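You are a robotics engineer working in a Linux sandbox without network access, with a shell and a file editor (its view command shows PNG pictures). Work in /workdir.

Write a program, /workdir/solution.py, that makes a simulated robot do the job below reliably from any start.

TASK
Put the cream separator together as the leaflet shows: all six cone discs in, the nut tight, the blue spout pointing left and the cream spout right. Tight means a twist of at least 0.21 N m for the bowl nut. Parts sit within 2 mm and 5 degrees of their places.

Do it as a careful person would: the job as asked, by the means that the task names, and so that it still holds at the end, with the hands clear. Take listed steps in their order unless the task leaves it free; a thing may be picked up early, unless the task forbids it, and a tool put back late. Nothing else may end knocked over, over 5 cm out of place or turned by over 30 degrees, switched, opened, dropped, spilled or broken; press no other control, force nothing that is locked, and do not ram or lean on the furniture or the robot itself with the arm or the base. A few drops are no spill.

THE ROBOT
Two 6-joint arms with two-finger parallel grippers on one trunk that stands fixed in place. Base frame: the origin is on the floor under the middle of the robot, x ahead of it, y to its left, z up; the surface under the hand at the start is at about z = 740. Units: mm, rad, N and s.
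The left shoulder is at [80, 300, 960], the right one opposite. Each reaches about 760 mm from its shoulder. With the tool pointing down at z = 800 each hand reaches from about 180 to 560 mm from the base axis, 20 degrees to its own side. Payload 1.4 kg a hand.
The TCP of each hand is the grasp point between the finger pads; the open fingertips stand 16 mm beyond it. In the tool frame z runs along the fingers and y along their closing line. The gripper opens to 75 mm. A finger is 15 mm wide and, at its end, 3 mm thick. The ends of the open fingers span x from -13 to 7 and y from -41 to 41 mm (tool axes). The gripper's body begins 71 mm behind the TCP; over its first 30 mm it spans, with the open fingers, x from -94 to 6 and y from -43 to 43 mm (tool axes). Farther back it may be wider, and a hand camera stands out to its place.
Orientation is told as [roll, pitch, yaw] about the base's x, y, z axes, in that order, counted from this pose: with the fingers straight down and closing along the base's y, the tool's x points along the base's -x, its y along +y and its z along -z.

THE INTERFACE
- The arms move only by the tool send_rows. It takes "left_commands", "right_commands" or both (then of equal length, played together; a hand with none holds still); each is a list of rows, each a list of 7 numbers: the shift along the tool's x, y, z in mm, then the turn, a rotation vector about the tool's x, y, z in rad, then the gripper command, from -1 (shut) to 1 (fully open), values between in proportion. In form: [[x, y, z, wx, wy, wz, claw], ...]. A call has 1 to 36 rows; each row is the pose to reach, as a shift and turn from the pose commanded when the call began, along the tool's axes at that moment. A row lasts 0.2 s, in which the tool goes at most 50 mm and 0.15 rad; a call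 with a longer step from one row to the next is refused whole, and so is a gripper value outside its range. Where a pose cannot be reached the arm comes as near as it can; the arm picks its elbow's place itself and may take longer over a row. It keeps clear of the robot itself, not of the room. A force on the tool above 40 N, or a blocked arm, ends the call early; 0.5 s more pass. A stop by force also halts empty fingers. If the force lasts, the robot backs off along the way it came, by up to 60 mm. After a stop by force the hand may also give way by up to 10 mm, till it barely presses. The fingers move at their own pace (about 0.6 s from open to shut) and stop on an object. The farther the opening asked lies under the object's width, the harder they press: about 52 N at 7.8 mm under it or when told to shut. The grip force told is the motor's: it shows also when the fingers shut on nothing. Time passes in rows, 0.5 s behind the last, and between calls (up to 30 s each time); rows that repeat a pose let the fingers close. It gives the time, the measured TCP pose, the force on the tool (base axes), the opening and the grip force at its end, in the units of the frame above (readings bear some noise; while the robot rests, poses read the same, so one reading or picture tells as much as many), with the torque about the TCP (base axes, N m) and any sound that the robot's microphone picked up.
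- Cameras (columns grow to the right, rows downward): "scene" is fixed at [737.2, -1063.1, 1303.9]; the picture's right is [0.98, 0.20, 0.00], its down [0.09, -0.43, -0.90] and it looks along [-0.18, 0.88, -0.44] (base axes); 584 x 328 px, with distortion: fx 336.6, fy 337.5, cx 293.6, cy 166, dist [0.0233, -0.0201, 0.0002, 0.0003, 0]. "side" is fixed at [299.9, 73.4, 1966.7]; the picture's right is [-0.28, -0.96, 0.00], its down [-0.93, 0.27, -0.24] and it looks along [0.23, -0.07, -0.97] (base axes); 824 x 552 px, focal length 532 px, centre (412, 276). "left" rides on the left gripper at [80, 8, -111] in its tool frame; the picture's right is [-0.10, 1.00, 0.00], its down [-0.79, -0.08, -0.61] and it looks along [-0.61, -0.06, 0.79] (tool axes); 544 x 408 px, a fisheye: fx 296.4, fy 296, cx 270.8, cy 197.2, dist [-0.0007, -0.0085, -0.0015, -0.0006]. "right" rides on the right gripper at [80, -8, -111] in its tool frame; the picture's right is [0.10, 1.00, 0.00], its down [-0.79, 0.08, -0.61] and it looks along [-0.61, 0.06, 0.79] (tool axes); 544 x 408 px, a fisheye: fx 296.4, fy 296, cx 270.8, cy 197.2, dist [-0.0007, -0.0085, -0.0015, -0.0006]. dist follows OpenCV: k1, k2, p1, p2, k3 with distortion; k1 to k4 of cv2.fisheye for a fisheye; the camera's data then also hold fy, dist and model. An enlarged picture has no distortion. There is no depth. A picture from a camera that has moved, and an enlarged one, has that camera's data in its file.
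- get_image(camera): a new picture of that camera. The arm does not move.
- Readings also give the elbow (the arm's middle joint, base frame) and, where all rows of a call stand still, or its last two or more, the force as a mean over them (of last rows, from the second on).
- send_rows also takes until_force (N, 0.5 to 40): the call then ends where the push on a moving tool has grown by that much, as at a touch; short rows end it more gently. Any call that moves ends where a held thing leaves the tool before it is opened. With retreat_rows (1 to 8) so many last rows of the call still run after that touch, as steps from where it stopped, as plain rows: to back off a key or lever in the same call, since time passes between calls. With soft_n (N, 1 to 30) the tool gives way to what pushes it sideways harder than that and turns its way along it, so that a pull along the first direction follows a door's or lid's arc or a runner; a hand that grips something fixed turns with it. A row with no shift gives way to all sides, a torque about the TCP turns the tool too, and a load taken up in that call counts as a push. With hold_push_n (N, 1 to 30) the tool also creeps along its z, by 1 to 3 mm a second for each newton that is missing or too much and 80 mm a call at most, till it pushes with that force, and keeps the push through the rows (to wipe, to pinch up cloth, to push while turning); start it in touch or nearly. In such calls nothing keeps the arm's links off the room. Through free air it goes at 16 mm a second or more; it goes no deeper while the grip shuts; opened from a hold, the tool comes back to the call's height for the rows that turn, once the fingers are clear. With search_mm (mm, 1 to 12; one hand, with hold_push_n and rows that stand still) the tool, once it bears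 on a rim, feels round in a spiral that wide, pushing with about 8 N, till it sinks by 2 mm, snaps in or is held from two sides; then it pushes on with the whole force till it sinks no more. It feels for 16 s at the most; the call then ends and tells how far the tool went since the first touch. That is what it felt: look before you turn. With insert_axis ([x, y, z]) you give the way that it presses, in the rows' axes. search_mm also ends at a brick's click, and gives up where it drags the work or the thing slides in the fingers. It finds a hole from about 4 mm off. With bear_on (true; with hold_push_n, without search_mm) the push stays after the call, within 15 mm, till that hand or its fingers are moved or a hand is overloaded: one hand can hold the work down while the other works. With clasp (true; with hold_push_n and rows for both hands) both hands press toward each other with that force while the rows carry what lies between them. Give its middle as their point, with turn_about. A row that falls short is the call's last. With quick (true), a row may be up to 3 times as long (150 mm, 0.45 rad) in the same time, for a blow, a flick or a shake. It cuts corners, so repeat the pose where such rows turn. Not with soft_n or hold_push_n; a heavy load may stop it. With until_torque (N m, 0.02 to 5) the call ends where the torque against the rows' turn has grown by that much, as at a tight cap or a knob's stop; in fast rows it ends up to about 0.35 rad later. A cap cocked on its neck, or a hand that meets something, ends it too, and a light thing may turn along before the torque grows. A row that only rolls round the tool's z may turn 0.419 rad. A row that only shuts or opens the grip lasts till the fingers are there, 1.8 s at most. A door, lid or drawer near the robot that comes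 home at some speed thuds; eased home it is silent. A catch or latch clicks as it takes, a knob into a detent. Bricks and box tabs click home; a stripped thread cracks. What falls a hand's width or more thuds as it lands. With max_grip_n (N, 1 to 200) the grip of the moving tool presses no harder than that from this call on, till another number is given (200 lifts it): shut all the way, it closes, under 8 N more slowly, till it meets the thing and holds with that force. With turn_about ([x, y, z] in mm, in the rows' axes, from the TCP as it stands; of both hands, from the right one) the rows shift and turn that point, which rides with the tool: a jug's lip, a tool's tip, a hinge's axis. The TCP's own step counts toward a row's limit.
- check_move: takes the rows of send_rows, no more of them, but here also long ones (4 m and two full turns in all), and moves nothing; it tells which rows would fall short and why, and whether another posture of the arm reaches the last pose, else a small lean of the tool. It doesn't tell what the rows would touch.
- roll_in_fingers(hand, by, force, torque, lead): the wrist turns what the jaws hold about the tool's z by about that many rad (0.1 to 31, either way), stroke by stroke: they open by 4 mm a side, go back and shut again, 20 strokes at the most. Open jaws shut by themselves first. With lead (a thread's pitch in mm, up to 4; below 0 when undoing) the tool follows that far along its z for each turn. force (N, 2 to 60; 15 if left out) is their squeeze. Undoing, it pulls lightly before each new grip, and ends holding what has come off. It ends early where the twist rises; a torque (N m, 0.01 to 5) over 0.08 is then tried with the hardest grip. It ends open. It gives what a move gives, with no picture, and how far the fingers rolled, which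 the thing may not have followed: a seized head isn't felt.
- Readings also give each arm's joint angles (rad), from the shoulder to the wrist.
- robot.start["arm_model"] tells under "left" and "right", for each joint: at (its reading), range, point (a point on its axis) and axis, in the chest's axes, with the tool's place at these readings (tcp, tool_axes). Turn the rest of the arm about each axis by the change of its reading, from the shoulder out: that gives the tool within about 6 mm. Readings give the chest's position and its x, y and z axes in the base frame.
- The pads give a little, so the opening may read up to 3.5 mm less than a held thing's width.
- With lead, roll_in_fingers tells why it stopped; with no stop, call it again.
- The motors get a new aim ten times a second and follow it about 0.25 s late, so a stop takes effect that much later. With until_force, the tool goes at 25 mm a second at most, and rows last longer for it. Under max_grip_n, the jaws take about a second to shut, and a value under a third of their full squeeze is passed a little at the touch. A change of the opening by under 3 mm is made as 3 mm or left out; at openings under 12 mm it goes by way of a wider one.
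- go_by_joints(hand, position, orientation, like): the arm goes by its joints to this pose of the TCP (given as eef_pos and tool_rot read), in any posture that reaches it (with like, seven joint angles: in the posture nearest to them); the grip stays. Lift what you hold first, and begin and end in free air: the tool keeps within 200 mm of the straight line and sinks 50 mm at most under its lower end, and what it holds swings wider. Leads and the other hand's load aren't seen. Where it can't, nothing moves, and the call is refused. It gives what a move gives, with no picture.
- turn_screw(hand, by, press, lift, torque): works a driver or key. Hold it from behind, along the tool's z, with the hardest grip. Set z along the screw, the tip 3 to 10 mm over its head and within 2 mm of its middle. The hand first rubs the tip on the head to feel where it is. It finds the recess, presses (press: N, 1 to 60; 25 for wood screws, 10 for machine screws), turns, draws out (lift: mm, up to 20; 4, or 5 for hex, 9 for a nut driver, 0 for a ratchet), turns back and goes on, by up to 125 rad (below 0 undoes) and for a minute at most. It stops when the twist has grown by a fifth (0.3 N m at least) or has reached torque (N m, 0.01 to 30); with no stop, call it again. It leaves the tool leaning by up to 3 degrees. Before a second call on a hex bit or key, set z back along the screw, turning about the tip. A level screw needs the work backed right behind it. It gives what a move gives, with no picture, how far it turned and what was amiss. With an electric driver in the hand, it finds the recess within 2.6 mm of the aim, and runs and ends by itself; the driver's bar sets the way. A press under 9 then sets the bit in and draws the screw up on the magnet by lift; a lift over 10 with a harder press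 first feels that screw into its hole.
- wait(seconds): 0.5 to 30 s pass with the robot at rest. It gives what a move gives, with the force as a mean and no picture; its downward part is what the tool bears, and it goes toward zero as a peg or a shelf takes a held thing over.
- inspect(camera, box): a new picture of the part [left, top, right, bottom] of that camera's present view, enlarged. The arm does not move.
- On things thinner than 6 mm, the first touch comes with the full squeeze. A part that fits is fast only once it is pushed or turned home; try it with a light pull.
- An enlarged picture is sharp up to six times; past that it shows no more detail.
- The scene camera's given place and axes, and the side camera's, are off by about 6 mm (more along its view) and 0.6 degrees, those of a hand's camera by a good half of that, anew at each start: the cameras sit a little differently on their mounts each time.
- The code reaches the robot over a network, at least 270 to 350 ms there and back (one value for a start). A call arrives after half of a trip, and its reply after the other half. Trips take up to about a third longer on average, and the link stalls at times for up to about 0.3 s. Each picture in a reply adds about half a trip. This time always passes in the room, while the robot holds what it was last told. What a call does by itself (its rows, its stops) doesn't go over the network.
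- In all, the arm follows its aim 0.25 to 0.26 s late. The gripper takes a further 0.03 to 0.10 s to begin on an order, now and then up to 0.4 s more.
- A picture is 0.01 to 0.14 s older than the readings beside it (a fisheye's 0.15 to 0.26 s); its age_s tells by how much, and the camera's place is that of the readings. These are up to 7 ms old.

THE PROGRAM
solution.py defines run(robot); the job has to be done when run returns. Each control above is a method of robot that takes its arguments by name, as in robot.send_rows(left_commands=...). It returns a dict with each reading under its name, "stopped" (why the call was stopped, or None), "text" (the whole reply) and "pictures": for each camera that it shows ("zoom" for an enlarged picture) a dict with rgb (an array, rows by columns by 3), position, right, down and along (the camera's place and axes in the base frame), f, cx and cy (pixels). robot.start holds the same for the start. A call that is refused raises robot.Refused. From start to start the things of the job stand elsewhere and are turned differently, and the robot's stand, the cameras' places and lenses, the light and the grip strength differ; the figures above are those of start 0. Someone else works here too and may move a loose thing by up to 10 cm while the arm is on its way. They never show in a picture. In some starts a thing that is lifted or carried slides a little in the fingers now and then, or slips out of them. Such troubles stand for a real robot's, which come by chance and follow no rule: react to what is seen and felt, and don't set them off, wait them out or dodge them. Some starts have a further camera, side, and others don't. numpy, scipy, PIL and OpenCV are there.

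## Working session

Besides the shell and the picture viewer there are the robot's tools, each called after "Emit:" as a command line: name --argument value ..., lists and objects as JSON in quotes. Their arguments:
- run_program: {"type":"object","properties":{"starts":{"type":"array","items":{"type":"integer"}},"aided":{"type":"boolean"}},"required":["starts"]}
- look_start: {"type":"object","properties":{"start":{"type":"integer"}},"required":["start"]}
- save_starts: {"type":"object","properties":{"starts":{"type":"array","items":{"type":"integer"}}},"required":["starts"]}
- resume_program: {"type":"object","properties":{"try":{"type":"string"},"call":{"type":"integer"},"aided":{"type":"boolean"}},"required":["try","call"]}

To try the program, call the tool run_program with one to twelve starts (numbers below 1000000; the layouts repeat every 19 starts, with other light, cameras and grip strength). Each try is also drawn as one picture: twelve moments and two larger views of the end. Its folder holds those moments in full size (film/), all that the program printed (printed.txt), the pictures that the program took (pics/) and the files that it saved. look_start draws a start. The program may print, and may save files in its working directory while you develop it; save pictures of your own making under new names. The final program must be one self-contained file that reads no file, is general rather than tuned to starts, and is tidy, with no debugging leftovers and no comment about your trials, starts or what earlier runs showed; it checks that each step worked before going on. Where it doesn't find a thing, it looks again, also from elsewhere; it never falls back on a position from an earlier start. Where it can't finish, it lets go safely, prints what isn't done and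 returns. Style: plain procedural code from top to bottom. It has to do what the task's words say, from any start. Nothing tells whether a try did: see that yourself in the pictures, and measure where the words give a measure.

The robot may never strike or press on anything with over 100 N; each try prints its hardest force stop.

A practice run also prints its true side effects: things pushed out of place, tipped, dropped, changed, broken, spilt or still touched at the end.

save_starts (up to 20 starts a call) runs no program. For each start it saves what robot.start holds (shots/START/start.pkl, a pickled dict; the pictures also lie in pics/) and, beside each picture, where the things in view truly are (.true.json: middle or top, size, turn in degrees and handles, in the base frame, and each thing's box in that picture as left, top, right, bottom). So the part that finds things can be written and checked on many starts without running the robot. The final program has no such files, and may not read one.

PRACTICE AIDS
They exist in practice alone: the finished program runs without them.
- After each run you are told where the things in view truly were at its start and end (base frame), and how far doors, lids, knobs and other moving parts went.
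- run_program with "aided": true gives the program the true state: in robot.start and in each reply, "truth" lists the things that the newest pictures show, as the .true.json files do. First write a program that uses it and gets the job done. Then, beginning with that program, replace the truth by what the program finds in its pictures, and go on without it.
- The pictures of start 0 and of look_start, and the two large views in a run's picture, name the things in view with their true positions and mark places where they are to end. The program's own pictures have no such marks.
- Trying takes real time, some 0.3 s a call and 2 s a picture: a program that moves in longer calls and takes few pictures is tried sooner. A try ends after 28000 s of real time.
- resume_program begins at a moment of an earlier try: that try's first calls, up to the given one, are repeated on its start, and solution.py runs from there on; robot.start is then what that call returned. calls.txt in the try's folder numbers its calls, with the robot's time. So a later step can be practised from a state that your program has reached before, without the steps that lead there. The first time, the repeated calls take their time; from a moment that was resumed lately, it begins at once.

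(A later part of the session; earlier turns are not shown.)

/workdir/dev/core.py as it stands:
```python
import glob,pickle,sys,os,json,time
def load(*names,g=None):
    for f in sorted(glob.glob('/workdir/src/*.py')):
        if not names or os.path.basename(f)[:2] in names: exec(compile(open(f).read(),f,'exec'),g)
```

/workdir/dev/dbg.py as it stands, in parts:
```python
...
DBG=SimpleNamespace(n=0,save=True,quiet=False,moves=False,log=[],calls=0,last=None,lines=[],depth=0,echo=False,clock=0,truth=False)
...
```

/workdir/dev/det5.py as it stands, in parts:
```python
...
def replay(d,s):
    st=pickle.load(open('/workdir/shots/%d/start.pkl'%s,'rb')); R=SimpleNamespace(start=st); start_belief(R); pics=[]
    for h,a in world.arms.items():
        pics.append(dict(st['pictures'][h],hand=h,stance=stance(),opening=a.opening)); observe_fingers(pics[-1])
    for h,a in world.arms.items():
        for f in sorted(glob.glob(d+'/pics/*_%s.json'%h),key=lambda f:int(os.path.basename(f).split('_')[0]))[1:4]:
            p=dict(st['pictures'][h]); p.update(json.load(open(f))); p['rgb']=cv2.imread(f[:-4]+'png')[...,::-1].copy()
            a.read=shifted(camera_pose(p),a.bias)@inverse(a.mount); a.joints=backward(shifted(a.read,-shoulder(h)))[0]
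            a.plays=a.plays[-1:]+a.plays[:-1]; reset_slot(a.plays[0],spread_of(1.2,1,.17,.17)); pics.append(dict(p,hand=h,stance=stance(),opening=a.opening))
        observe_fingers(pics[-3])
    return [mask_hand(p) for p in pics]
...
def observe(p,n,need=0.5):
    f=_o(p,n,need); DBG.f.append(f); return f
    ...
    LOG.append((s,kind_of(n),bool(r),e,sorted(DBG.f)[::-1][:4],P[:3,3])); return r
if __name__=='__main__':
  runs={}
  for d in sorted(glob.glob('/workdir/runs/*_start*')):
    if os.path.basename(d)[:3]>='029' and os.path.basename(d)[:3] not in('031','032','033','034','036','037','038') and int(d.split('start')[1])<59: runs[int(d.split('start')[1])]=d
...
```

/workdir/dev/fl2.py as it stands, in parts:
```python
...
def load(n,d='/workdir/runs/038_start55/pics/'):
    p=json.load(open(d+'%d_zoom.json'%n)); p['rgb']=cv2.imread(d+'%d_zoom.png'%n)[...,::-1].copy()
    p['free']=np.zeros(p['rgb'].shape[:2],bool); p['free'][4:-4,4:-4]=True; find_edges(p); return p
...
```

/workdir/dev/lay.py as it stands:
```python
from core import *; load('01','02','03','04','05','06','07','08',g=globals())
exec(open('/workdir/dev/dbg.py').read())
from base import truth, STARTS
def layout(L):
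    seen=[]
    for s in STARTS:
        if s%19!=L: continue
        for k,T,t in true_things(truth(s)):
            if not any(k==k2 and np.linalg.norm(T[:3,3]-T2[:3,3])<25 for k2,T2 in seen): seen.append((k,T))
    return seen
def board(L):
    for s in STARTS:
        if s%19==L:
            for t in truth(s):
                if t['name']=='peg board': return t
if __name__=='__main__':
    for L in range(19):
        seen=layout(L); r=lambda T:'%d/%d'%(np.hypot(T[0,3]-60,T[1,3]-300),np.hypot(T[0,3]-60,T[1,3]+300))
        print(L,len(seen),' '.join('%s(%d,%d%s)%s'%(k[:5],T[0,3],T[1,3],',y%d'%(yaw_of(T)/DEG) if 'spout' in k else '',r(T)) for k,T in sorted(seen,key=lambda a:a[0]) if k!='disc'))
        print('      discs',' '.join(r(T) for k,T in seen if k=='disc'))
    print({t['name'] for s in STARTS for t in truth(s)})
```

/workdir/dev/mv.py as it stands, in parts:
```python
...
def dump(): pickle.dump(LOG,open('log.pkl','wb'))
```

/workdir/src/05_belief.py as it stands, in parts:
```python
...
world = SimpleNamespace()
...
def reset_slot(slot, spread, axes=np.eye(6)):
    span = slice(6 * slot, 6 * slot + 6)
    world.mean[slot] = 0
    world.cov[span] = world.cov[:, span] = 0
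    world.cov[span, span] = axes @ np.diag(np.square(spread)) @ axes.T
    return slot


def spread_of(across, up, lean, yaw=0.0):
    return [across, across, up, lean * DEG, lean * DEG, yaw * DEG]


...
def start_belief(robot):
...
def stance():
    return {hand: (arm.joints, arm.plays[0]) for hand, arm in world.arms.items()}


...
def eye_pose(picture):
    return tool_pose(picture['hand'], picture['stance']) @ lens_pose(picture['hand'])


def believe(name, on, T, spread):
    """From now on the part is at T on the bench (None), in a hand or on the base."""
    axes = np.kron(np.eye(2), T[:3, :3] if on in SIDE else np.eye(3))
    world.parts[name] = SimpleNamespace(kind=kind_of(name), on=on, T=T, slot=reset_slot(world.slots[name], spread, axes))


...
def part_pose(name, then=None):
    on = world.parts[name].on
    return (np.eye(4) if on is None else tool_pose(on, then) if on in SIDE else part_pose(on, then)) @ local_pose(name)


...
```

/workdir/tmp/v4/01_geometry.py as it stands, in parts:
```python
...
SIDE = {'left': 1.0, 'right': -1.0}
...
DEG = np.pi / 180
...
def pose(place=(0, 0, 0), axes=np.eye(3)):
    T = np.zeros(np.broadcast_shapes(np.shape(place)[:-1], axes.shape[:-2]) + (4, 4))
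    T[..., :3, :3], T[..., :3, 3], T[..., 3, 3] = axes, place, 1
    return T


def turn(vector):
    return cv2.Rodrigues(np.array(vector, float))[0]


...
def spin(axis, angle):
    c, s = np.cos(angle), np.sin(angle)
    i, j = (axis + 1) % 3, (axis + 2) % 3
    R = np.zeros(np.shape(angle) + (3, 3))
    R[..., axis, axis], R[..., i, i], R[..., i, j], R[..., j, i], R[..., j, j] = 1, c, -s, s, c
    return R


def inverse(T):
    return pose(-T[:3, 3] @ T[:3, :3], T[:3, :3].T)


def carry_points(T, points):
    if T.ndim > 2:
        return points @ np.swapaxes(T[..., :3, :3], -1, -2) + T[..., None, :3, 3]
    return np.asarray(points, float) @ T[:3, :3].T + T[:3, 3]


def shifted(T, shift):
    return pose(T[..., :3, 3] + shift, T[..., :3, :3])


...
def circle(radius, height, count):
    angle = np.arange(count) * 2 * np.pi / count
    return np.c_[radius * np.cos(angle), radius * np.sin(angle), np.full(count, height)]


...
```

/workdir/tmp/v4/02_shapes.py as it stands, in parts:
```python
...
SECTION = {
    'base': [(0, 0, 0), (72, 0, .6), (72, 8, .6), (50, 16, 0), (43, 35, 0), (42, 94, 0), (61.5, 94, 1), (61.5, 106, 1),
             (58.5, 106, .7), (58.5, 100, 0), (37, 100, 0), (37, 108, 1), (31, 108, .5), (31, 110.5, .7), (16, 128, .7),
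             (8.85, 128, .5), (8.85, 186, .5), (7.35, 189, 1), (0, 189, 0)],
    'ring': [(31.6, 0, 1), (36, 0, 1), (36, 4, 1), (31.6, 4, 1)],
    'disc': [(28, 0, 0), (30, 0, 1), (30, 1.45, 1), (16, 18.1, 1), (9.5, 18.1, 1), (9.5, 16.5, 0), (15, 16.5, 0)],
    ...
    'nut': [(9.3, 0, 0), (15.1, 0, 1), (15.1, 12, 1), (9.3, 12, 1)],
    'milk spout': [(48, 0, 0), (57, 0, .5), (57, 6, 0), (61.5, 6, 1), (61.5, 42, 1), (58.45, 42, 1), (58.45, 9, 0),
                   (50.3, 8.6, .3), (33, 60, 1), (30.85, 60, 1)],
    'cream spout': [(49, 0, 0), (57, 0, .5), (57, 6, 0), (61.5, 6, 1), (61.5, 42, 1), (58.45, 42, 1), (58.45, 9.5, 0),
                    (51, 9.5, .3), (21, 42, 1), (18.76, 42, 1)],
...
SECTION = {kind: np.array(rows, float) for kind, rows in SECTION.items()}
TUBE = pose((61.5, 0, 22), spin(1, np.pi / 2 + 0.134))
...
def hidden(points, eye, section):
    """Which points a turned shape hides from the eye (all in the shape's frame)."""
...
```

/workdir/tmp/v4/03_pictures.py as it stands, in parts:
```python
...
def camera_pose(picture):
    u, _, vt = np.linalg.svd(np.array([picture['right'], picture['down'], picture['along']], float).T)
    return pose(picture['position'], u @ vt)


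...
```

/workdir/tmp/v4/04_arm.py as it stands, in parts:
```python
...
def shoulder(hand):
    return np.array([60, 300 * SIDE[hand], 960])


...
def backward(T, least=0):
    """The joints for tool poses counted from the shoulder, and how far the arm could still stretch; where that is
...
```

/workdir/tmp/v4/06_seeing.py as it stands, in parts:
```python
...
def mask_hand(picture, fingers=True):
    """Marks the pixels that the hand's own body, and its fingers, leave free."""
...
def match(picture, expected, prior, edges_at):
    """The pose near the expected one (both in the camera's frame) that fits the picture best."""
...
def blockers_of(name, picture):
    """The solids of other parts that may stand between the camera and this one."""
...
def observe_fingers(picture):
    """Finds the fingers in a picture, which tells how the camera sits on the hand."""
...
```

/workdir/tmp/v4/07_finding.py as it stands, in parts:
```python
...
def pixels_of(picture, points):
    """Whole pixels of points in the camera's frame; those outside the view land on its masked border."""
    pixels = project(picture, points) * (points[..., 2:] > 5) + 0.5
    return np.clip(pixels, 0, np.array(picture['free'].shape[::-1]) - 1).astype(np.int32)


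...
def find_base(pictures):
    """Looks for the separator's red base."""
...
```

View /workdir/tmp/a.png

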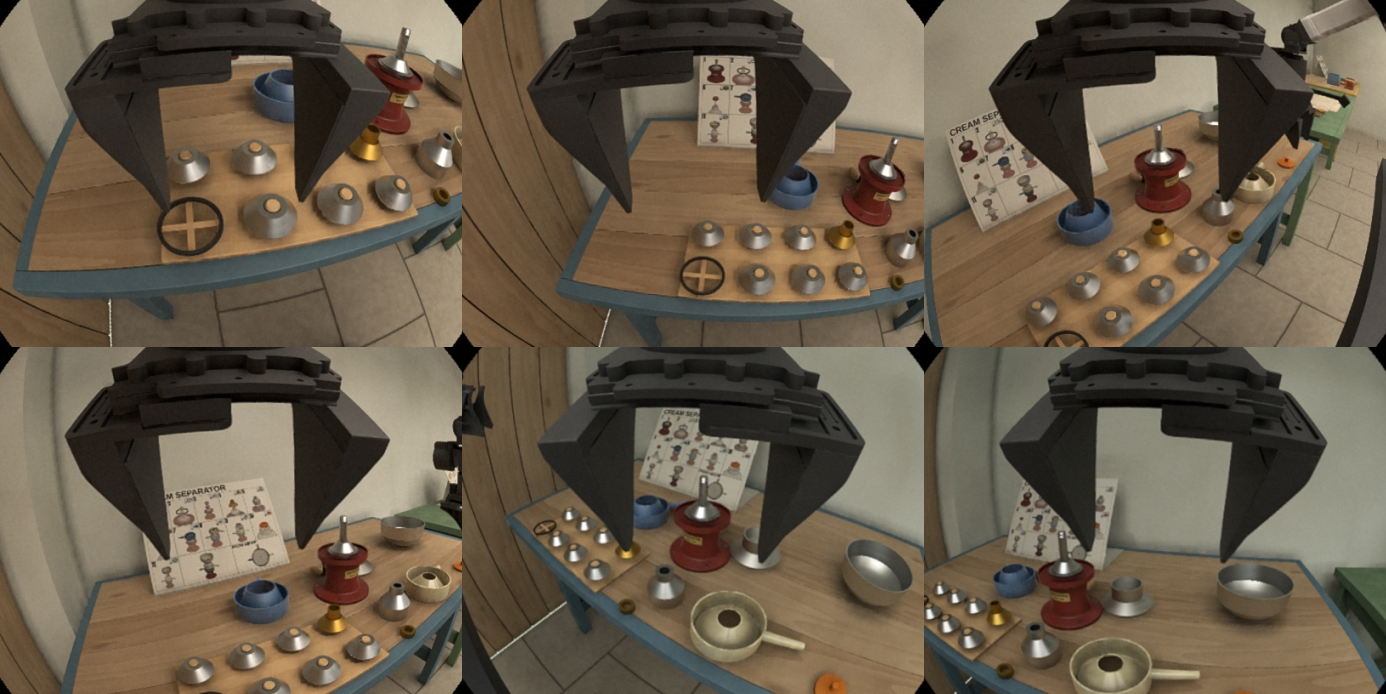

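```bash
cd /workdir/dev && cat > tub1.py <<'E'
# cache first-look states (pictures + belief) for all runs, for tube studies
exec(open('det5.py').read().split("if __name__")[0])
def replay2(d):
    st=dict(pickle.load(open(sorted(glob.glob(d+'/world_*.pkl'))[0],'rb'))['_start'])
    for h in SIDE: st['pictures'][h]['rgb']=cv2.imread(d+'/pics/000_%s.png'%h)[...,::-1].copy()
    R=SimpleNamespace(start=st); start_belief(R); pics=[]
    for h,a in world.arms.items():
        pics.append(dict(st['pictures'][h],hand=h,stance=stance(),opening=a.opening)); observe_fingers(pics[-1])
    for h,a in world.arms.items():
        for f in sorted(glob.glob(d+'/pics/*_%s.json'%h),key=lambda f:int(os.path.basename(f).split('_')[0]))[1:4]:
            p=dict(st['pictures'][h]); p.update(json.load(open(f))); p['rgb']=cv2.imread(f[:-4]+'png')[...,::-1].copy()
            a.read=shifted(camera_pose(p),a.bias)@inverse(a.mount); a.joints=backward(shifted(a.read,-shoulder(h)))[0]
            a.plays=a.plays[-1:]+a.plays[:-1]; reset_slot(a.plays[0],spread_of(1.2,1,.17,.17)); pics.append(dict(p,hand=h,stance=stance(),opening=a.opening))
        observe_fingers(pics[-3])
    return [mask_hand(p) for p in pics]
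def all_runs():
    runs={}
    for d in sorted(glob.glob('/workdir/runs/*_start*')):
        if os.path.basename(d)[:3]>='029' and os.path.basename(d)[:3] not in('031','032','033','034','036','037','038') and glob.glob(d+'/world_*.pkl') and len(glob.glob(d+'/pics/*.png'))>8: runs[int(d.split('start')[1])]=d
    return runs
if __name__=='__main__':
  runs=all_runs(); os.makedirs('/workdir/tmp/tub',exist_ok=True)
  for s in sorted(runs)[int(sys.argv[1])::2]:
    try: pics=replay2(runs[s])
    except Exception as e: print(s,'fail',e); continue
    true=layout(s%19); find_base(pics)
    for k in ['can','cream spout','milk spout','chamber','hood']:
        T=[T for kk,T in true if kk==k]
        if T: believe(k,None,T[0],spread_of(4,.5,.3,2))
    for k in list(world.parts)[1:]:
        for p in pics: observe(p,k)
    pickle.dump(({k:v for k,v in vars(world).items() if k!='robot'},[{k:v for k,v in p.items() if k not in('levels','thin','soft')} for p in pics]),open('/workdir/tmp/tub/%d.pkl'%s,'wb'))
  import resource; print('peak MB',resource.getrusage(0).ru_maxrss/1024)
E
(python tub1.py 0 & python tub1.py 1; wait); ls ../tmp/tub | wc -l
```

```text
peak MB 536.97265625
peak MB 537.2265625
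29
```

```bash
cd /workdir/dev && cat > tub2.py <<'E'
from core import *; load(g=globals())
exec(open('/workdir/dev/dbg.py').read())
from lay import layout
np.set_printoptions(precision=2)
def samples(picture,name,yaws):
    back=inverse(eye_pose(picture)); T=back@part_pose(name,picture['stance']); eye=inverse(T)[:3,3]
    line=carry_points(pose(axes=spin(2,yaws))@TUBE,np.linspace([0,0,10],[0,0,68],12)).reshape(-1,3)
    clear=~hidden(2*line-eye,eye,SECTION[name]); pts=carry_points(T,line)
    for shape,place in blockers_of(name,picture):
        local=inverse(back@place); clear&=~hidden(carry_points(local,pts),local[:3,3],SECTION[shape])
    x,y=pixels_of(picture,pts).T; clear&=picture['free'][y,x]
    L=np.log(cv2.blur(picture['rgb'],(3,3))+3.); L=np.stack([L[...,1],L[...,0]-L[...,1],L[...,2]-L[...,1]],-1)
    section=SECTION[name]; b=np.vstack([circle(r,z,16) for r,z,_ in (section+np.roll(section,-1,0))/2]); b=b+0.004*(eye-b); b=b[~hidden(b,eye,section)]
    bx,by=pixels_of(picture,carry_points(T,b)).T; ok=picture['free'][by,bx]
    if ok.sum()<10: return None
    return (L[y,x]-np.median(L[by,bx][ok],0)).reshape(len(yaws),12,3),clear.reshape(len(yaws),12),np.linalg.norm(eye)
if __name__=='__main__':
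  out={'milk spout':[], 'cream spout':[]}
  for f in sorted(glob.glob('../tmp/tub/*.pkl')):
    s=int(os.path.basename(f)[:-4]); w,pics=pickle.load(open(f,'rb')); vars(world).update(w)
    for n in out:
        if n in world.parts:
            for p in pics:
                r=samples(p,n,np.arange(0,360,2)*DEG)
                if r: out[n].append((s,*r))
  pickle.dump(out,open('../tmp/tubs.pkl','wb'))
  for n,o in out.items():
    a=np.vstack([c[0][v[0]] for s,c,v,d in o if d<650]); b=np.vstack([c[10:-10][v[10:-10]] for s,c,v,d in o if d<650])
    print(n,len(a),len(b)); 
    for t,x in (('true',a),('false',b)): print(t,np.percentile(x,[3,15,50,85,97],axis=0).T)
E
python tub2.py
```

```text
milk spout 968 135274
true [[-0.14  0.13  0.36  0.58  0.7 ]
 [-0.17 -0.07 -0.    0.07  0.3 ]
 [-0.37 -0.07 -0.01  0.04  0.18]]
false [[-0.28  0.16  0.37  0.55  0.73]
 [ 0.16  0.26  0.34  0.37  0.42]
 [-0.53 -0.49 -0.45 -0.34 -0.21]]
cream spout 1182 181124
true [[ 0.21  0.36  0.46  0.53  0.61]
 [-0.12 -0.06 -0.04 -0.02 -0.01]
 [ 0.01  0.04  0.08  0.11  0.16]]
false [[-0.93 -0.33 -0.15  0.    0.13]
 [-0.29  0.07  0.1   0.12  0.4 ]
 [-0.06 -0.04 -0.01  0.02  0.33]]
```

```bash
cd /workdir/dev && cat > tub3.py <<'E'
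exec(open('tub2.py').read().split("if __name__")[0])
import re
DBG.save=False; DBG.quiet=True
def spout_views(d):
    L=open(d+'/trace.txt').read().split('\n'); cur=None
    for l in L:
        m=re.match(r'\[(\d+)\] CHECKPOINT',l)
        if m: cur=d+'/world_%03d.pkl'%int(m[1])
        m=re.match(r'\[(\d+)\]\s+see#(\d+) (\w) (\w) (\w+ spout) fit (\S+) OK at \[(.*?)\] axis \[(.*?)\] yaw (\S+)',l)
        if not m: continue
        h={'l':'left','r':'right'}[m[3]]; fs=glob.glob(d+'/pics/%03d_*.json'%int(m[1]))
        if not fs: continue
        w=pickle.load(open(cur,'rb')); st=w.pop('_start'); vars(world).update(w)
        p=dict(st['pictures'][h]) if m[4]=='w' else {}; p.update(json.load(open(fs[0]))); p['rgb']=cv2.imread(fs[0][:-4]+'png')[...,::-1].copy()
        a=world.arms[h]; a.read=shifted(camera_pose(p),a.bias)@inverse(a.mount); a.joints=backward(shifted(a.read,-shoulder(h)))[0]; reset_slot(a.plays[0],spread_of(1.2,1,.17,.17))
        ax=np.array(m[8].split(),float)*DEG; T=pose(np.array(m[7].split(),float),turn([-ax[1],ax[0],0])@spin(2,float(m[9])*DEG))
        for k in list(world.parts):
            if k!='base' and world.parts[k].on!='base': del world.parts[k]
        believe(m[5],None,T,spread_of(1,1,.3,.5)); p=mask_hand(dict(p,hand=h,stance=stance(),opening=40))
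        yield int(m[2]),m[5],p,T,m[4]
if __name__=='__main__':
  out={'milk spout':[], 'cream spout':[]}
  for d in sorted(glob.glob('/workdir/runs/04[0-3]_start*'))[int(sys.argv[1])::2]:
    if not os.path.exists(d+'/trace.txt'): continue
    s=int(d.split('start')[1]); k=0
    for i,n,p,T,z in spout_views(d):
        k+=1
        if k%2: continue
        if observe(p,n)<0.45: continue
        r=samples(p,n,np.arange(0,360,2)*DEG)
        if r: out[n].append(((os.path.basename(d),i,z,T[2,3]),*r))
  pickle.dump(out,open('../tmp/tubc%s.pkl'%sys.argv[1],'wb')); print({n:len(o) for n,o in out.items()})
E
(python tub3.py 0 & python tub3.py 1; wait)
cat > tub4.py <<'E'
import pickle,numpy as np
np.set_printoptions(precision=2,suppress=True)
A=[pickle.load(open('../tmp/tubc%d.pkl'%i,'rb')) for i in (0,1)]
for n in A[0]:
  for tag,f in (('bench',lambda z:z<800),('base',lambda z:z>=800)):
    o=[r for r in A[0][n]+A[1][n] if f(r[0][3]) and not ('64' in r[0][0] and 'milk' in n)]
    a=np.vstack([c[0][v[0]] for s,c,v,d in o]); b=np.vstack([c[10:-10][v[10:-10]] for s,c,v,d in o])
    print(n,tag,len(o),len(a),len(b))
    for t,x in (('true ',a),('false',b)): print(t,*np.percentile(x,[3,15,50,85,97],axis=0).T)
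E
python tub4.py
```

```text
{'milk spout': 0, 'cream spout': 3}
{'milk spout': 9, 'cream spout': 3}Traceback (most recent call last):
  File "/workdir/dev/tub4.py", line 7, in <module>
    a=np.vstack([c[0][v[0]] for s,c,v,d in o]); b=np.vstack([c[10:-10][v[10:-10]] for s,c,v,d in o])
    return _nx.concatenate(arrs, 0, dtype=dtype, casting=casting)
           ~~~~~~~~~~~~~~~^^^^^^^^^^^^^^^^^^^^^^^^^^^^^^^^^^^^^^^
ValueError: need at least one array to concatenate
```

```bash
cd /workdir && ls runs/043_start64/pics | sed -n '20,40p' | tr '\n' ' '; ls runs/043_start64/pics | wc -l; ls runs/043_start64/pics | tail -4; sed -n '428,440p' runs/043_start64/calls.txt | cut -c1-100; cat runs/043_start64/pics/$(ls runs/043_start64/pics | grep zoom.json | head -1); df -h /workdir | tail -1
```

```text
019_right.png 024_left.json 024_left.png 026_zoom.json 026_zoom.png 032_zoom.json 032_zoom.png 036_zoom.json 036_zoom.png 037_zoom.json 037_zoom.png 043_zoom.json 043_zoom.png 044_zoom.json 044_zoom.png 058_zoom.json 058_zoom.png 063_right.json 063_right.png 065_zoom.json 065_zoom.png 766
996_right.json
996_right.png
998_zoom.json
998_zoom.png
428 1174.0 s inspect
429 1175.1 s inspect
430 1178.6 s send_rows
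431 1190.5 s send_rows
432 1196.7 s send_rows
433 1197.2 s get_image
434 1200.6 s send_rows
435 1201.1 s inspect
436 1204.0 s send_rows
437 1207.5 s send_rows
438 1209.4 s send_rows
439 1213.0 s send_rows
440 1213.5 s inspect
{"position": [323.4, 275.4, 796.2], "right": [-0.614, 0.787, 0.0594], "down": [0.1181, 0.0172, 0.9929], "along": [0.7804, 0.6167, -0.1035], "f": 810.1, "cx": 513.8, "cy": 453.1, "age_s": 0.246}/dev/vda        252G  6.2G   75G   8% /
```

```bash
cd /workdir/dev && python - <<'E'
s=open('tub3.py').read()
s=s.replace("cur=None\n","cur=None\n    calls=[int(l.split()[0]) for l in open(d+'/calls.txt') if l.split()[-1] in('inspect','get_image')]\n    files=sorted([f for f in glob.glob(d+'/pics/*.json') if not os.path.basename(f).startswith('000')],key=lambda f:int(os.path.basename(f).split('_')[0]))\n    if len(calls)!=len(files): print('mismatch',d,len(calls),len(files)); return\n    F=dict(zip(calls,files))\n")
s=s.replace("fs=glob.glob(d+'/pics/%03d_*.json'%int(m[1]))","fs=[F[int(m[1])]] if int(m[1]) in F else []")
open('tub3.py','w').write(s)
E
(python tub3.py 0 & python tub3.py 1; wait); python tub4.py
```

```text
mismatch /workdir/runs/042_start30 10 4Traceback (most recent call last):
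  File "/workdir/dev/tub3.py", line 30, in <module>
    for i,n,p,T,z in spout_views(d):
                     ~~~~~~~~~~~^^^
  File "/workdir/dev/tub3.py", line 6, in spout_views
    calls=[int(l.split()[0]) for l in open(d+'/calls.txt') if l.split()[-1] in('inspect','get_image')]
                                      ~~~~^^^^^^^^^^^^^^^^
FileNotFoundError: [Errno 2] No such file or directory: '/workdir/runs/043_start61/calls.txt'
Traceback (most recent call last):
  File "/workdir/dev/tub3.py", line 30, in <module>
    for i,n,p,T,z in spout_views(d):
                     ~~~~~~~~~~~^^^
  File "/workdir/dev/tub3.py", line 6, in spout_views
    calls=[int(l.split()[0]) for l in open(d+'/calls.txt') if l.split()[-1] in('inspect','get_image')]
                                      ~~~~^^^^^^^^^^^^^^^^
FileNotFoundError: [Errno 2] No such file or directory: '/workdir/runs/043_start70/calls.txt'
Traceback (most recent call last):
  File "/workdir/dev/tub4.py", line 7, in <module>
    a=np.vstack([c[0][v[0]] for s,c,v,d in o]); b=np.vstack([c[10:-10][v[10:-10]] for s,c,v,d in o])
ValueError: need at least one array to concatenate
```

```bash
cd /workdir/dev && sed -i "s#if not os.path.exists(d+'/trace.txt')#if not os.path.exists(d+'/trace.txt') or not os.path.exists(d+'/calls.txt')#" tub3.py && (python tub3.py 0 & python tub3.py 1; wait) 2>&1 | tail; python tub4.py
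```

```text
mismatch /workdir/runs/042_start30 10 4
{'milk spout': 67, 'cream spout': 31}
{'milk spout': 46, 'cream spout': 54}
milk spout bench 12 105 8329
true  [-0.02  0.15  0.28  0.48  0.78] [-0.18 -0.13 -0.09  0.    0.07] [-0.03 -0.    0.09  0.14  0.16]
false [-1.11 -0.36  0.2   0.57  0.82] [0.05 0.12 0.28 0.37 0.78] [-0.53 -0.47 -0.37 -0.19 -0.13]
milk spout base 51 391 46048
true  [-0.38 -0.13  0.29  0.48  0.62] [-0.33 -0.17 -0.11 -0.04  0.11] [-0.08  0.04  0.13  0.18  0.48]
false [-1.08 -0.42  0.15  0.54  0.76] [-0.01  0.08  0.21  0.35  0.89] [-0.47 -0.4  -0.28 -0.16 -0.03]
cream spout bench 10 78 7867
true  [0.35 0.37 0.48 0.56 0.59] [-0.04 -0.03 -0.03 -0.01 -0.01] [0.01 0.03 0.04 0.08 0.09]
false [-1.21 -0.4  -0.1   0.14  0.33] [-0.04  0.08  0.11  0.14  0.75] [-0.11 -0.07 -0.03  0.01  0.12]
cream spout base 75 191 72922
true  [0.36 0.43 0.55 0.66 0.79] [-0.06 -0.04 -0.01  0.01  0.02] [-0.08 -0.02  0.04  0.11  0.14]
false [-0.83 -0.44 -0.01  0.33  0.57] [-0.27 -0.12 -0.04  0.11  0.16] [-0.17 -0.07  0.06  0.14  0.37]
```

```bash
cd /workdir && cat src/08_moving.py src/10_planning.py
```

```text
# ---------------------------------------------------------------- moving

STIFFNESS = np.array([80, 80, 80, 10, 10, 10]) * 1000.0
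WEIGHT = {'ring': 0, 'disc': 0.15, 'necked disc': 0.3, 'hood': 1.8, 'nut': 0.3, 'milk spout': 1.3, 'cream spout': 1.1,
          'chamber': 1.2, 'float': 0.2, 'can': 2.0}


def held_by(hand):
    return next((name for name, part in world.parts.items() if part.on == hand), None)


def send(hand, aims, opening=None, **options):
    """Sends the poses to aim at in one call, and keeps track of the last one."""
    arm = world.arms[hand]
    if opening is not None:
        arm.grip = float(np.clip(opening / 37.5 - 1, -1, 1))
    steps = [inverse(arm.aim) @ T for T in aims]
    rows = [[*map(float, T[:3, 3]), *map(float, turn_vector(T[:3, :3])), arm.grip] for T in steps]
    reply = note(world.robot.send_rows(**{hand + '_commands': rows}, **options))
    arm.aim, arm.moved = arm.read if reply['stopped'] else aims[-1], True
    return reply


def anchor(hand):
    """Tells the arm, in free air, to be where it is, so that its aim is known exactly."""
    arm = world.arms[hand]
    arm.aim, arm.moved = arm.read, True
    angles = Rotation.from_matrix(arm.aim[:3, :3] @ DOWN).as_euler('xyz')
    note(world.robot.go_by_joints(hand=hand, position=arm.aim[:3, 3].tolist(), orientation=angles.tolist()))


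def between(start, end, step, swing=0.11):
    change = difference(end, start)
    count = int(np.ceil(max(np.linalg.norm(change[:3]) / step, np.linalg.norm(change[3:]) / swing, 1e-6)))
    return [nudged(start, change * k / count) for k in range(1, count + 1)]


def strain(joints, point, force):
    """How far ahead of the joints their aims must lie for a point of the tool to exert this force."""
    here = carry_points(forward(joints), point)
    return np.array([(carry_points(forward(joints + 1e-4 * e), point) - here) @ force / 1e-4 for e in np.eye(6)]) / STIFFNESS


def adapt(arm, error, ways, travelled):
    """Learns each joint's sag and friction from where it came to rest; the sag changes as the arm travels."""
    arm.doubt[:, 0, 0] += (0.03 * DEG) ** 2 + (0.25 * DEG) ** 2 * min(1, travelled)
    arm.doubt[:, 1, 1] += (0.015 * DEG) ** 2 * (0.1 + min(1, travelled))
    slope = np.c_[np.abs(ways), ways]
    shared = np.einsum('jab,jb->ja', arm.doubt, slope)
    gain = shared / ((shared * slope).sum(1, keepdims=True) + (0.18 * DEG) ** 2)
    arm.doubt -= gain[:, :, None] * shared[:, None]
    arm.lead = np.clip(arm.lead + gain * error[:, None], [-1.5 * DEG, 0.03 * DEG], [1.5 * DEG, 0.7 * DEG])


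def follow(hand, path, forces=None, opening=None, free=False, **options):
    """Takes the tool through true poses, one to a row, leading each joint by its sag, its friction and its load."""
    arm, name, aims = world.arms[hand], held_by(hand), []
    point = carry_points(local_pose(name), [0, 0, HEIGHT[world.parts[name].kind] / 2]) if name else np.zeros(3)
    lift = np.array([0, 0, WEIGHT[world.parts[name].kind] if name else 0])
    (sag, friction), start, reached, ways = arm.lead.T, arm.joints, arm.joints, np.zeros(6)
    for k, T in enumerate(path):
        joints = joints_for(hand, T)[0]
        led = joints + friction * np.clip((joints - reached) / (0.06 * DEG), -1, 1)
        step = np.clip(reached, led - friction, led + friction) - reached
        reached, ways = reached + step, np.where(np.abs(step) > 1e-6, np.sign(step), ways)
        led += sag + strain(joints, point, lift if forces is None else lift + forces[k])
        aims += between(aims[-1] if aims else arm.aim, shifted(forward(led), shoulder(hand)), 48, 0.145)
    for first in range(0, len(aims), 32):
        piece = aims[first:first + 32]
        if send(hand, piece + piece[-1:] * (3 if first + 32 >= len(aims) else 0), opening, **options)['stopped']:
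            return False
    if free and reach_margin(hand, path[-1]) > -1 and np.abs(reached - arm.joints).max() < 2 * DEG:
        adapt(arm, reached - arm.joints, ways, np.linalg.norm(reached - start))
    return True


def eased(start, end, step):
    """The poses from start to end, one to a row, with a gentle start and a gentle stop."""
    change = difference(end, start)
    length = max(np.linalg.norm(change[:3]) / step, np.linalg.norm(change[3:]) / 0.13)
    t = np.linspace(0, 1, int(1.9 * length) + 5)[1:]
    return [nudged(start, change * share) for share in t ** 3 * (10 - 15 * t + 6 * t * t)]


def move(hand, *stops, step=44, free=True, **options):
    """Takes the tool through true poses along straight lines."""
    path = [tool_pose(hand)]
    for stop in stops:
        path += eased(path[-1], stop, step)
    return follow(hand, path[1:], free=free, **options)


def settle(hand, T, within=1.2, tries=3, free=True):
    """Corrects the tool's pose till it, or the part that it holds, is that near to where it should be, sideways."""
    point = local_pose(held_by(hand)) if held_by(hand) else np.eye(4)
    for _ in range(tries):
        error = difference(T @ point, tool_pose(hand) @ point)
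        if np.linalg.norm(error[:2]) < within and abs(error[2]) < 1.9 and np.linalg.norm(error[3:]) < 0.9 * DEG:
            break
        move(hand, T, step=10, free=free)


def ease_off(hand):
    """Aims the arm at where it is, so that it presses on nothing."""
    follow(hand, [tool_pose(hand)])


def set_grip(hand, opening, force=200):
    arm = world.arms[hand]
    send(hand, [arm.aim] * (6 if force < 200 else 3), opening, max_grip_n=force)
    return arm.opening


# ---------------------------------------------------------------- choosing grips

def grip(wall, low, top, opening, width, force, tilts, slant=0, lean=0):
    """wall: the radius at which the fingers pinch a wall (0: they take the part between them); low and top: the
    heights of the fingers' lowest corner and of the gripped face's top; slant: how far the part may lean on its way
    over the spindle; lean: that of the wall."""
    return SimpleNamespace(wall=wall, low=low, top=top, opening=opening, width=width, force=force,
                           tilts=np.array(tilts) * DEG, slant=slant * DEG, lean=lean * DEG)


GRIP = {
    'ring': grip(33.8, -3, 4, 16, 4.3, 10, (40, 44, 47, 50), slant=16),
    'disc': grip(0, -6.5, 1, 75, 58.5, 15, (38, 42, 45, 48, 51), slant=10),
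    'necked disc': grip(0, 20, 36, 45, 23.8, 20, (40, 45, 50, 55)),
    'hood': grip(0, 53, 67, 55, 32.8, 30, (45, 50, 55, 60, 64, 68, 71)),
    'nut': grip(0, 3.5, 12, 43, 27.4, 20, (40, 43, 46, 49), slant=6),
    'milk spout': grip(60, 24, 42, 16, 4.5, 200, (45, 50, 55, 58, 61)),
    'cream spout': grip(60, 24, 42, 16, 4.5, 200, (45, 50, 55, 58)),
    'chamber': grip(34.5, 42, 56, 16, 4.5, 200, (50, 55, 59, 63, 66)),
    'float': grip(0, 14, 25, 26, 11.5, 15, (42, 47, 51, 56), slant=6),
    'can': grip(82.8, 66, 86, 28, 5, 200, (50, 55, 60, 65, 69, 74), lean=7),
}
FINGER_CORNER = np.array([6.7, 0, 15])
TURNS = np.arange(36) * 10 * DEG


def way_down(hover, gates, seat, arrival=204):
    """Heights of a part's foot above the base's: just before it can first catch, past each place where it may catch
    on the spindle (at the last of them it is let go), when it sits, and on arriving over the spindle."""
    return SimpleNamespace(arrival=arrival, hover=hover, gates=gates, seat=seat)


WAY_DOWN = {
    'ring': way_down(140, [124], 108),
    **{name: way_down(178, [162, 120 + 4 * n], 114 + 4 * n) for n, name in enumerate(DISCS)},
    'necked disc': way_down(178, [162, 144], 137.5),
    'hood': way_down(144, [129, 115], 112),
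    'nut': way_down(194, [186], 188),
    'milk spout': way_down(112, [], 100),
    'cream spout': way_down(154, [], 136),
    'chamber': way_down(183, [], 172),
    'float': way_down(236, [], 198, 244),
    'can': way_down(233, [], 220, 244),
}
ON_SPINDLE = ['ring', 'disc', 'necked disc', 'hood', 'nut']
NUT_DOWN = WAY_DOWN['hood'].seat + HEIGHT['hood']
POINTING = {'milk spout': np.pi / 2, 'cream spout': -np.pi / 2}


def on_axis(height, yaw=0.0):
    return part_pose('base') @ pose([0, 0, height], spin(2, yaw))


def seated(name):
    return on_axis(NUT_DOWN if name == 'nut' else WAY_DOWN[name].seat, POINTING.get(name, 0.0))


def upright(T):
    return pose(T[:3, 3], spin(2, yaw_of(T)))


def grip_pose(kind, tilt, side=0, flat=False):
    """The tool's pose in the frame of a part, which may lie flat on a surface that fingers and camera can't pass."""
    way = GRIP[kind]
    low = max(way.low, 0.3, 6.5 + 93.3 * np.sin(tilt) - 121 * np.cos(tilt)) if flat else way.low
    axes = spin(0, -side * way.lean) @ tool_axes(tilt, 0)
    ahead = max(0, (way.top - low) * np.tan(tilt) - 7) / 3
    return pose([ahead, side * way.wall, low] - axes @ FINGER_CORNER, axes)


def grips_of(kind, flat):
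    """All grips on a part: a row for each tilt and side, a column for each turn round it."""
    first = [grip_pose(kind, tilt, side, flat) for tilt in GRIP[kind].tilts for side in ((1, -1) if GRIP[kind].wall else (0,))]
    return pose(axes=spin(2, TURNS)) @ np.array(first)[:, None]


def slanted(kind, T, grips, angle):
    """The tool's poses for grips on a part at T, tilted further by the angle about the part's hole or its foot."""
    tools, pivot = T @ grips, carry_points(T, [0, 0, HEIGHT[kind] if kind in ON_SPINDLE else 0])
    yaw = np.arctan2(tools[..., 1, 2], tools[..., 0, 2])
    return pose(pivot, spin(2, yaw) @ spin(1, -angle) @ spin(2, -yaw)) @ shifted(tools, -pivot)


def effort(hand, kind, tools, highest, T, things, spare=0):
    """What it costs in risk to hold a part at T with the tool in these poses, and to rise to the highest ones."""
    margin = np.minimum(reach_margin(hand, tools), reach_margin(hand, highest)) + spare
    tips, rest = hand_balls(hand, GRIP[kind].opening)
    apart = [(shape, P) for shape, P in things
             if shape == 'bar' or shape != 'board' and np.linalg.norm(P[:2, 3] - T[:2, 3]) > 15]
    for poses in (tools, raised(tools, 35), raised(tools, 70)):
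        near = margin > 0
        room = np.minimum(gap(poses[near], rest, things), gap(poses[near], tips, apart, walls=False))
        margin[near] = np.minimum(margin[near], room - 4 + spare)
    return np.where(margin > 0, 6 / np.maximum(margin, 1e-3), np.inf) + 0.5 * joints_for(hand, tools)[0][..., 4] ** 2


def bench_effort(name, T, grips, things):
    """The effort of each hand's grips on a part at T; shallow grips cost more."""
    kind, tools = kind_of(name), T @ grips
    way = GRIP[kind]
    depth = (way.top - (grips @ np.r_[FINGER_CORNER, 1])[..., 2]) / (way.top - max(way.low, 0.3))
    shallow = np.where(depth > 0.45, 6 * np.maximum(0, 1 - depth), np.inf)
    return np.array([effort(hand, kind, tools, raised(tools, 30), T, things) for hand in SIDE]) + shallow


def base_effort(hand, name, grips, things, spare=0):
    """The effort of setting a part on the base with these grips."""
    kind, down, yaw = kind_of(name), WAY_DOWN[name], POINTING.get(name, 0.0)
    T, above = on_axis([down.seat, *down.gates][-1], yaw), on_axis(down.arrival, yaw)
    costs = []
    for slant in {0.0, GRIP[kind].slant / 2, GRIP[kind].slant}:
        tools, highest = slanted(kind, T, grips, slant), slanted(kind, above, grips, slant + 4 * DEG)
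        costs.append(effort(hand, kind, tools, highest, T, things, spare) + 0.1 * slant / DEG)
    return np.min(costs, 0)


def tube_effort(name, grips):
    """Rules out each hand's grips on a spout that come too near its tube."""
    if name not in POINTING:
        return np.zeros((2, *grips.shape[:2]))
    room = [gap(grips, np.vstack(hand_balls(hand, GRIP[name].opening)), [('tube', TUBE)], walls=False) for hand in SIDE]
    return np.where(np.array(room) > 8, 0, np.inf)


def free_spots(name, things):
    """Places on the bench where a part can be set down, and what it costs for each way that it may point there."""
    kind = kind_of(name)
    balls, found = part_balls(kind, np.eye(4)), []
    for spot in GRID[::4, ::4].reshape(-1, 2):
        if cv2.pointPolygonTest(world.bench, tuple(spot), True) > 0.8 * RADIUS[kind]:
            turns = TURNS if name in POINTING else np.zeros(1)
            room = gap(pose([*spot, TABLE], spin(2, turns)), balls, things, walls=False) - 6
            if room.max() > 0:
                found.append((pose([*spot, TABLE]), np.where(room > 0, 6 / np.maximum(room, 1e-3), np.inf) + 0 * TURNS))
    return found


def plan(name):
    """The next move toward the base: a hand, its grip on the part, and the place on the bench where it is to go first
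    (None for the base). Going by way of the bench turns a spout round, passes a part to the other hand, or gets it
    out of a corner before the parts that come earlier shut it in."""
    kind, T, now, then = kind_of(name), upright(part_pose(name)), obstacles(name), obstacles(name, ahead=True)
    grips = grips_of(kind, T[2, 3] < BOARD_TOP + 6 or world.parts[name].on == 'base' and kind in ('ring', 'disc'))
    own = tube_effort(name, grips)
    direct = 2 * np.array([base_effort(hand, name, grips, then) for hand in SIDE])
    direct = own + (direct if name in POINTING else direct.min(2, keepdims=True))
    costs, targets = bench_effort(name, T, grips, then) + direct, np.full(own.shape, None)
    picking = bench_effort(name, T, grips, now) + own
    spots = free_spots(name, now) if costs.min() > 6 and np.isfinite(picking).any() else []
    if spots:
        turns = range(len(TURNS))
        places = [spot @ pose(axes=spin(2, yaw)) for spot, _ in spots for yaw in TURNS]
        placing, taking = [np.stack([np.roll(efforts, -turn, -1) + own for turn in turns], 1).reshape(-1, *own.shape)
                           for efforts in (np.array([bench_effort(name, spot, grips, things) for spot, _ in spots])
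                                           for things in (now, then))]
        holding = direct
        for _ in range(3):
            onward = 3 + (taking + holding).min((1, 2, 3)) + np.ravel([cost for _, cost in spots])
            relay = placing + onward[:, None, None, None]
            holding = np.minimum(direct, relay.min(0))
        targets = np.where(picking + relay.min(0) < costs, relay.argmin(0), None)
        costs = np.minimum(costs, picking + relay.min(0))
    best = np.unravel_index(np.argmin(costs), own.shape)
    if not np.isfinite(costs[best]):
        return None
    return SimpleNamespace(hand=list(SIDE)[best[0]], grip=grips[best[1:]], cost=costs[best],
                           spot=None if targets[best] is None else places[targets[best]])


def far_holds(kind):
    """Holds for drawing a part nearer: the tool's pose in the part's frame, the opening, and a cost. The fingers
    pinch the part short of its middle, or, shut, hook over the near side of its rim."""
    way, found = GRIP[kind], []
    for tilt in way.tilts[-3:] if kind != 'chamber' else []:
        for side in (1, -1) if way.wall else (0,):
            T = grip_pose(kind, tilt, side, True)
            corner = carry_points(T, FINGER_CORNER)
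            depth = min(11, way.top - corner[2])
            for share in (0, 0.15, 0.3, 0.45) if depth > 5 else ():
                ends = -share * (way.wall or way.width / 2) - np.array([0, depth * np.tan(tilt)])
                across = np.sqrt(np.maximum(0, way.wall ** 2 - ends ** 2))
                shift = np.array([ends[0], side * across.mean(), way.top - depth]) - corner
                found.append((shifted(T, shift), min(75, way.opening + np.ptp(across)), 10 * share))
    if kind in ('chamber', *POINTING):
        tips, rim = hand_balls('left', 0)[0], SECTION[kind][SECTION[kind][:, 1] == way.top, 0][1]
        for tilt in np.arange(40, 76, 5) * DEG:
            for roll in np.array([-105, -80, -55, 0, 55, 80, 105]) * DEG:
                axes = tool_axes(tilt, 0) @ spin(2, roll)
                for inset in (8, 13, 18):
                    tools = pose([[inset - rim, 0, way.top - depth] for depth in range(-8, 12)] - axes @ [1, 0, 15], axes)
                    free = np.argmax(np.r_[gap(tools, tips, [(kind, np.eye(4))], walls=False), -1] < 0)
                    found.append((tools[free - 1], 0, 10 / max(1, free - 7) + 12 / inset))
    return found


def plan_drawing(name, distance):
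    """The hand, hold and opening that best draw a part by that distance toward the robot; None if there are none."""
    kind, T, things = kind_of(name), upright(part_pose(name)), obstacles(name)
    turns, best = pose(axes=spin(2, TURNS)), None
    ways = -distance * (T @ turns)[:, :3, 0]
    room = gap(shifted(np.tile(T, (len(TURNS), 1, 1)), ways), part_balls(kind, np.eye(4)), things, walls=False)
    for hold, opening, cost in far_holds(kind):
        tools = T @ turns @ hold
        for hand in SIDE:
            tips, rest = hand_balls(hand, opening)
            margin = np.minimum(reach_margin(hand, tools), reach_margin(hand, raised(tools, 25)))
            for poses in (tools, raised(tools, 30), shifted(tools, ways)):
                near = margin > 0
                clear = np.minimum(gap(poses[near], rest, things + solids(kind, T)), gap(poses[near], tips, things))
                margin[near] = np.minimum(margin[near], clear - 4)
            costs = np.where(margin > 0, cost + 6 / np.maximum(margin, 1e-3) + np.maximum(0, 5 - room), np.inf)
            if costs.min() < (best.cost if best else np.inf):
                best = SimpleNamespace(hand=hand, grip=turns[costs.argmin()] @ hold, opening=opening,
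                                       way=ways[costs.argmin()], cost=costs.min())
    return best


def cup_tool(grips, yaw, way, height=0):
    """The tool's poses that have the milk spout over the hood, its far edge just behind the neck as seen along the way."""
    place = part_pose('hood')[:3, 3] + 25 * way + [0, 0, 45 + height]
    return slanted('milk spout', pose(place, spin(2, yaw)), grips, 12 * DEG)


def plan_cupping():
    """The hand, grip and turn with which the milk spout best goes over the hood to draw it nearer; None if none do."""
    cup, best = 'milk spout', None
    grips, balls, things = grips_of(cup, True), part_balls(cup, np.eye(4)), obstacles(cup)
    picking = bench_effort(cup, upright(part_pose(cup)), grips, things) + tube_effort(cup, grips)
    others = [(shape, T) for shape, T in things if shape != 'hood']
    for hand, costs in zip(SIDE, picking):
        home = (shoulder(hand) - part_pose('hood')[:3, 3]) * [1, 1, 0]
        for veer, yaw in product(np.array([-35, 0, 35]) * DEG, TURNS):
            way = spin(2, veer) @ home / np.linalg.norm(home)
            tools = cup_tool(grips, yaw, way)
            total = costs + effort(hand, cup, tools, raised(tools, 30), part_pose('hood'), things) + abs(veer)
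            near = np.isfinite(total)
            for drawn_by in (0, 55):
                cups = shifted(tools[near] @ np.linalg.inv(grips[near]), drawn_by * way)
                total[near] += 3 / np.maximum(gap(cups, balls, others, walls=False) - 2, 1e-3)
            if total.min() < (best.cost if best else 50):
                grip = grips.reshape(-1, 4, 4)[total.argmin()]
                best = SimpleNamespace(hand=hand, grip=grip, yaw=yaw, way=way, cost=total.min())
    return best
```

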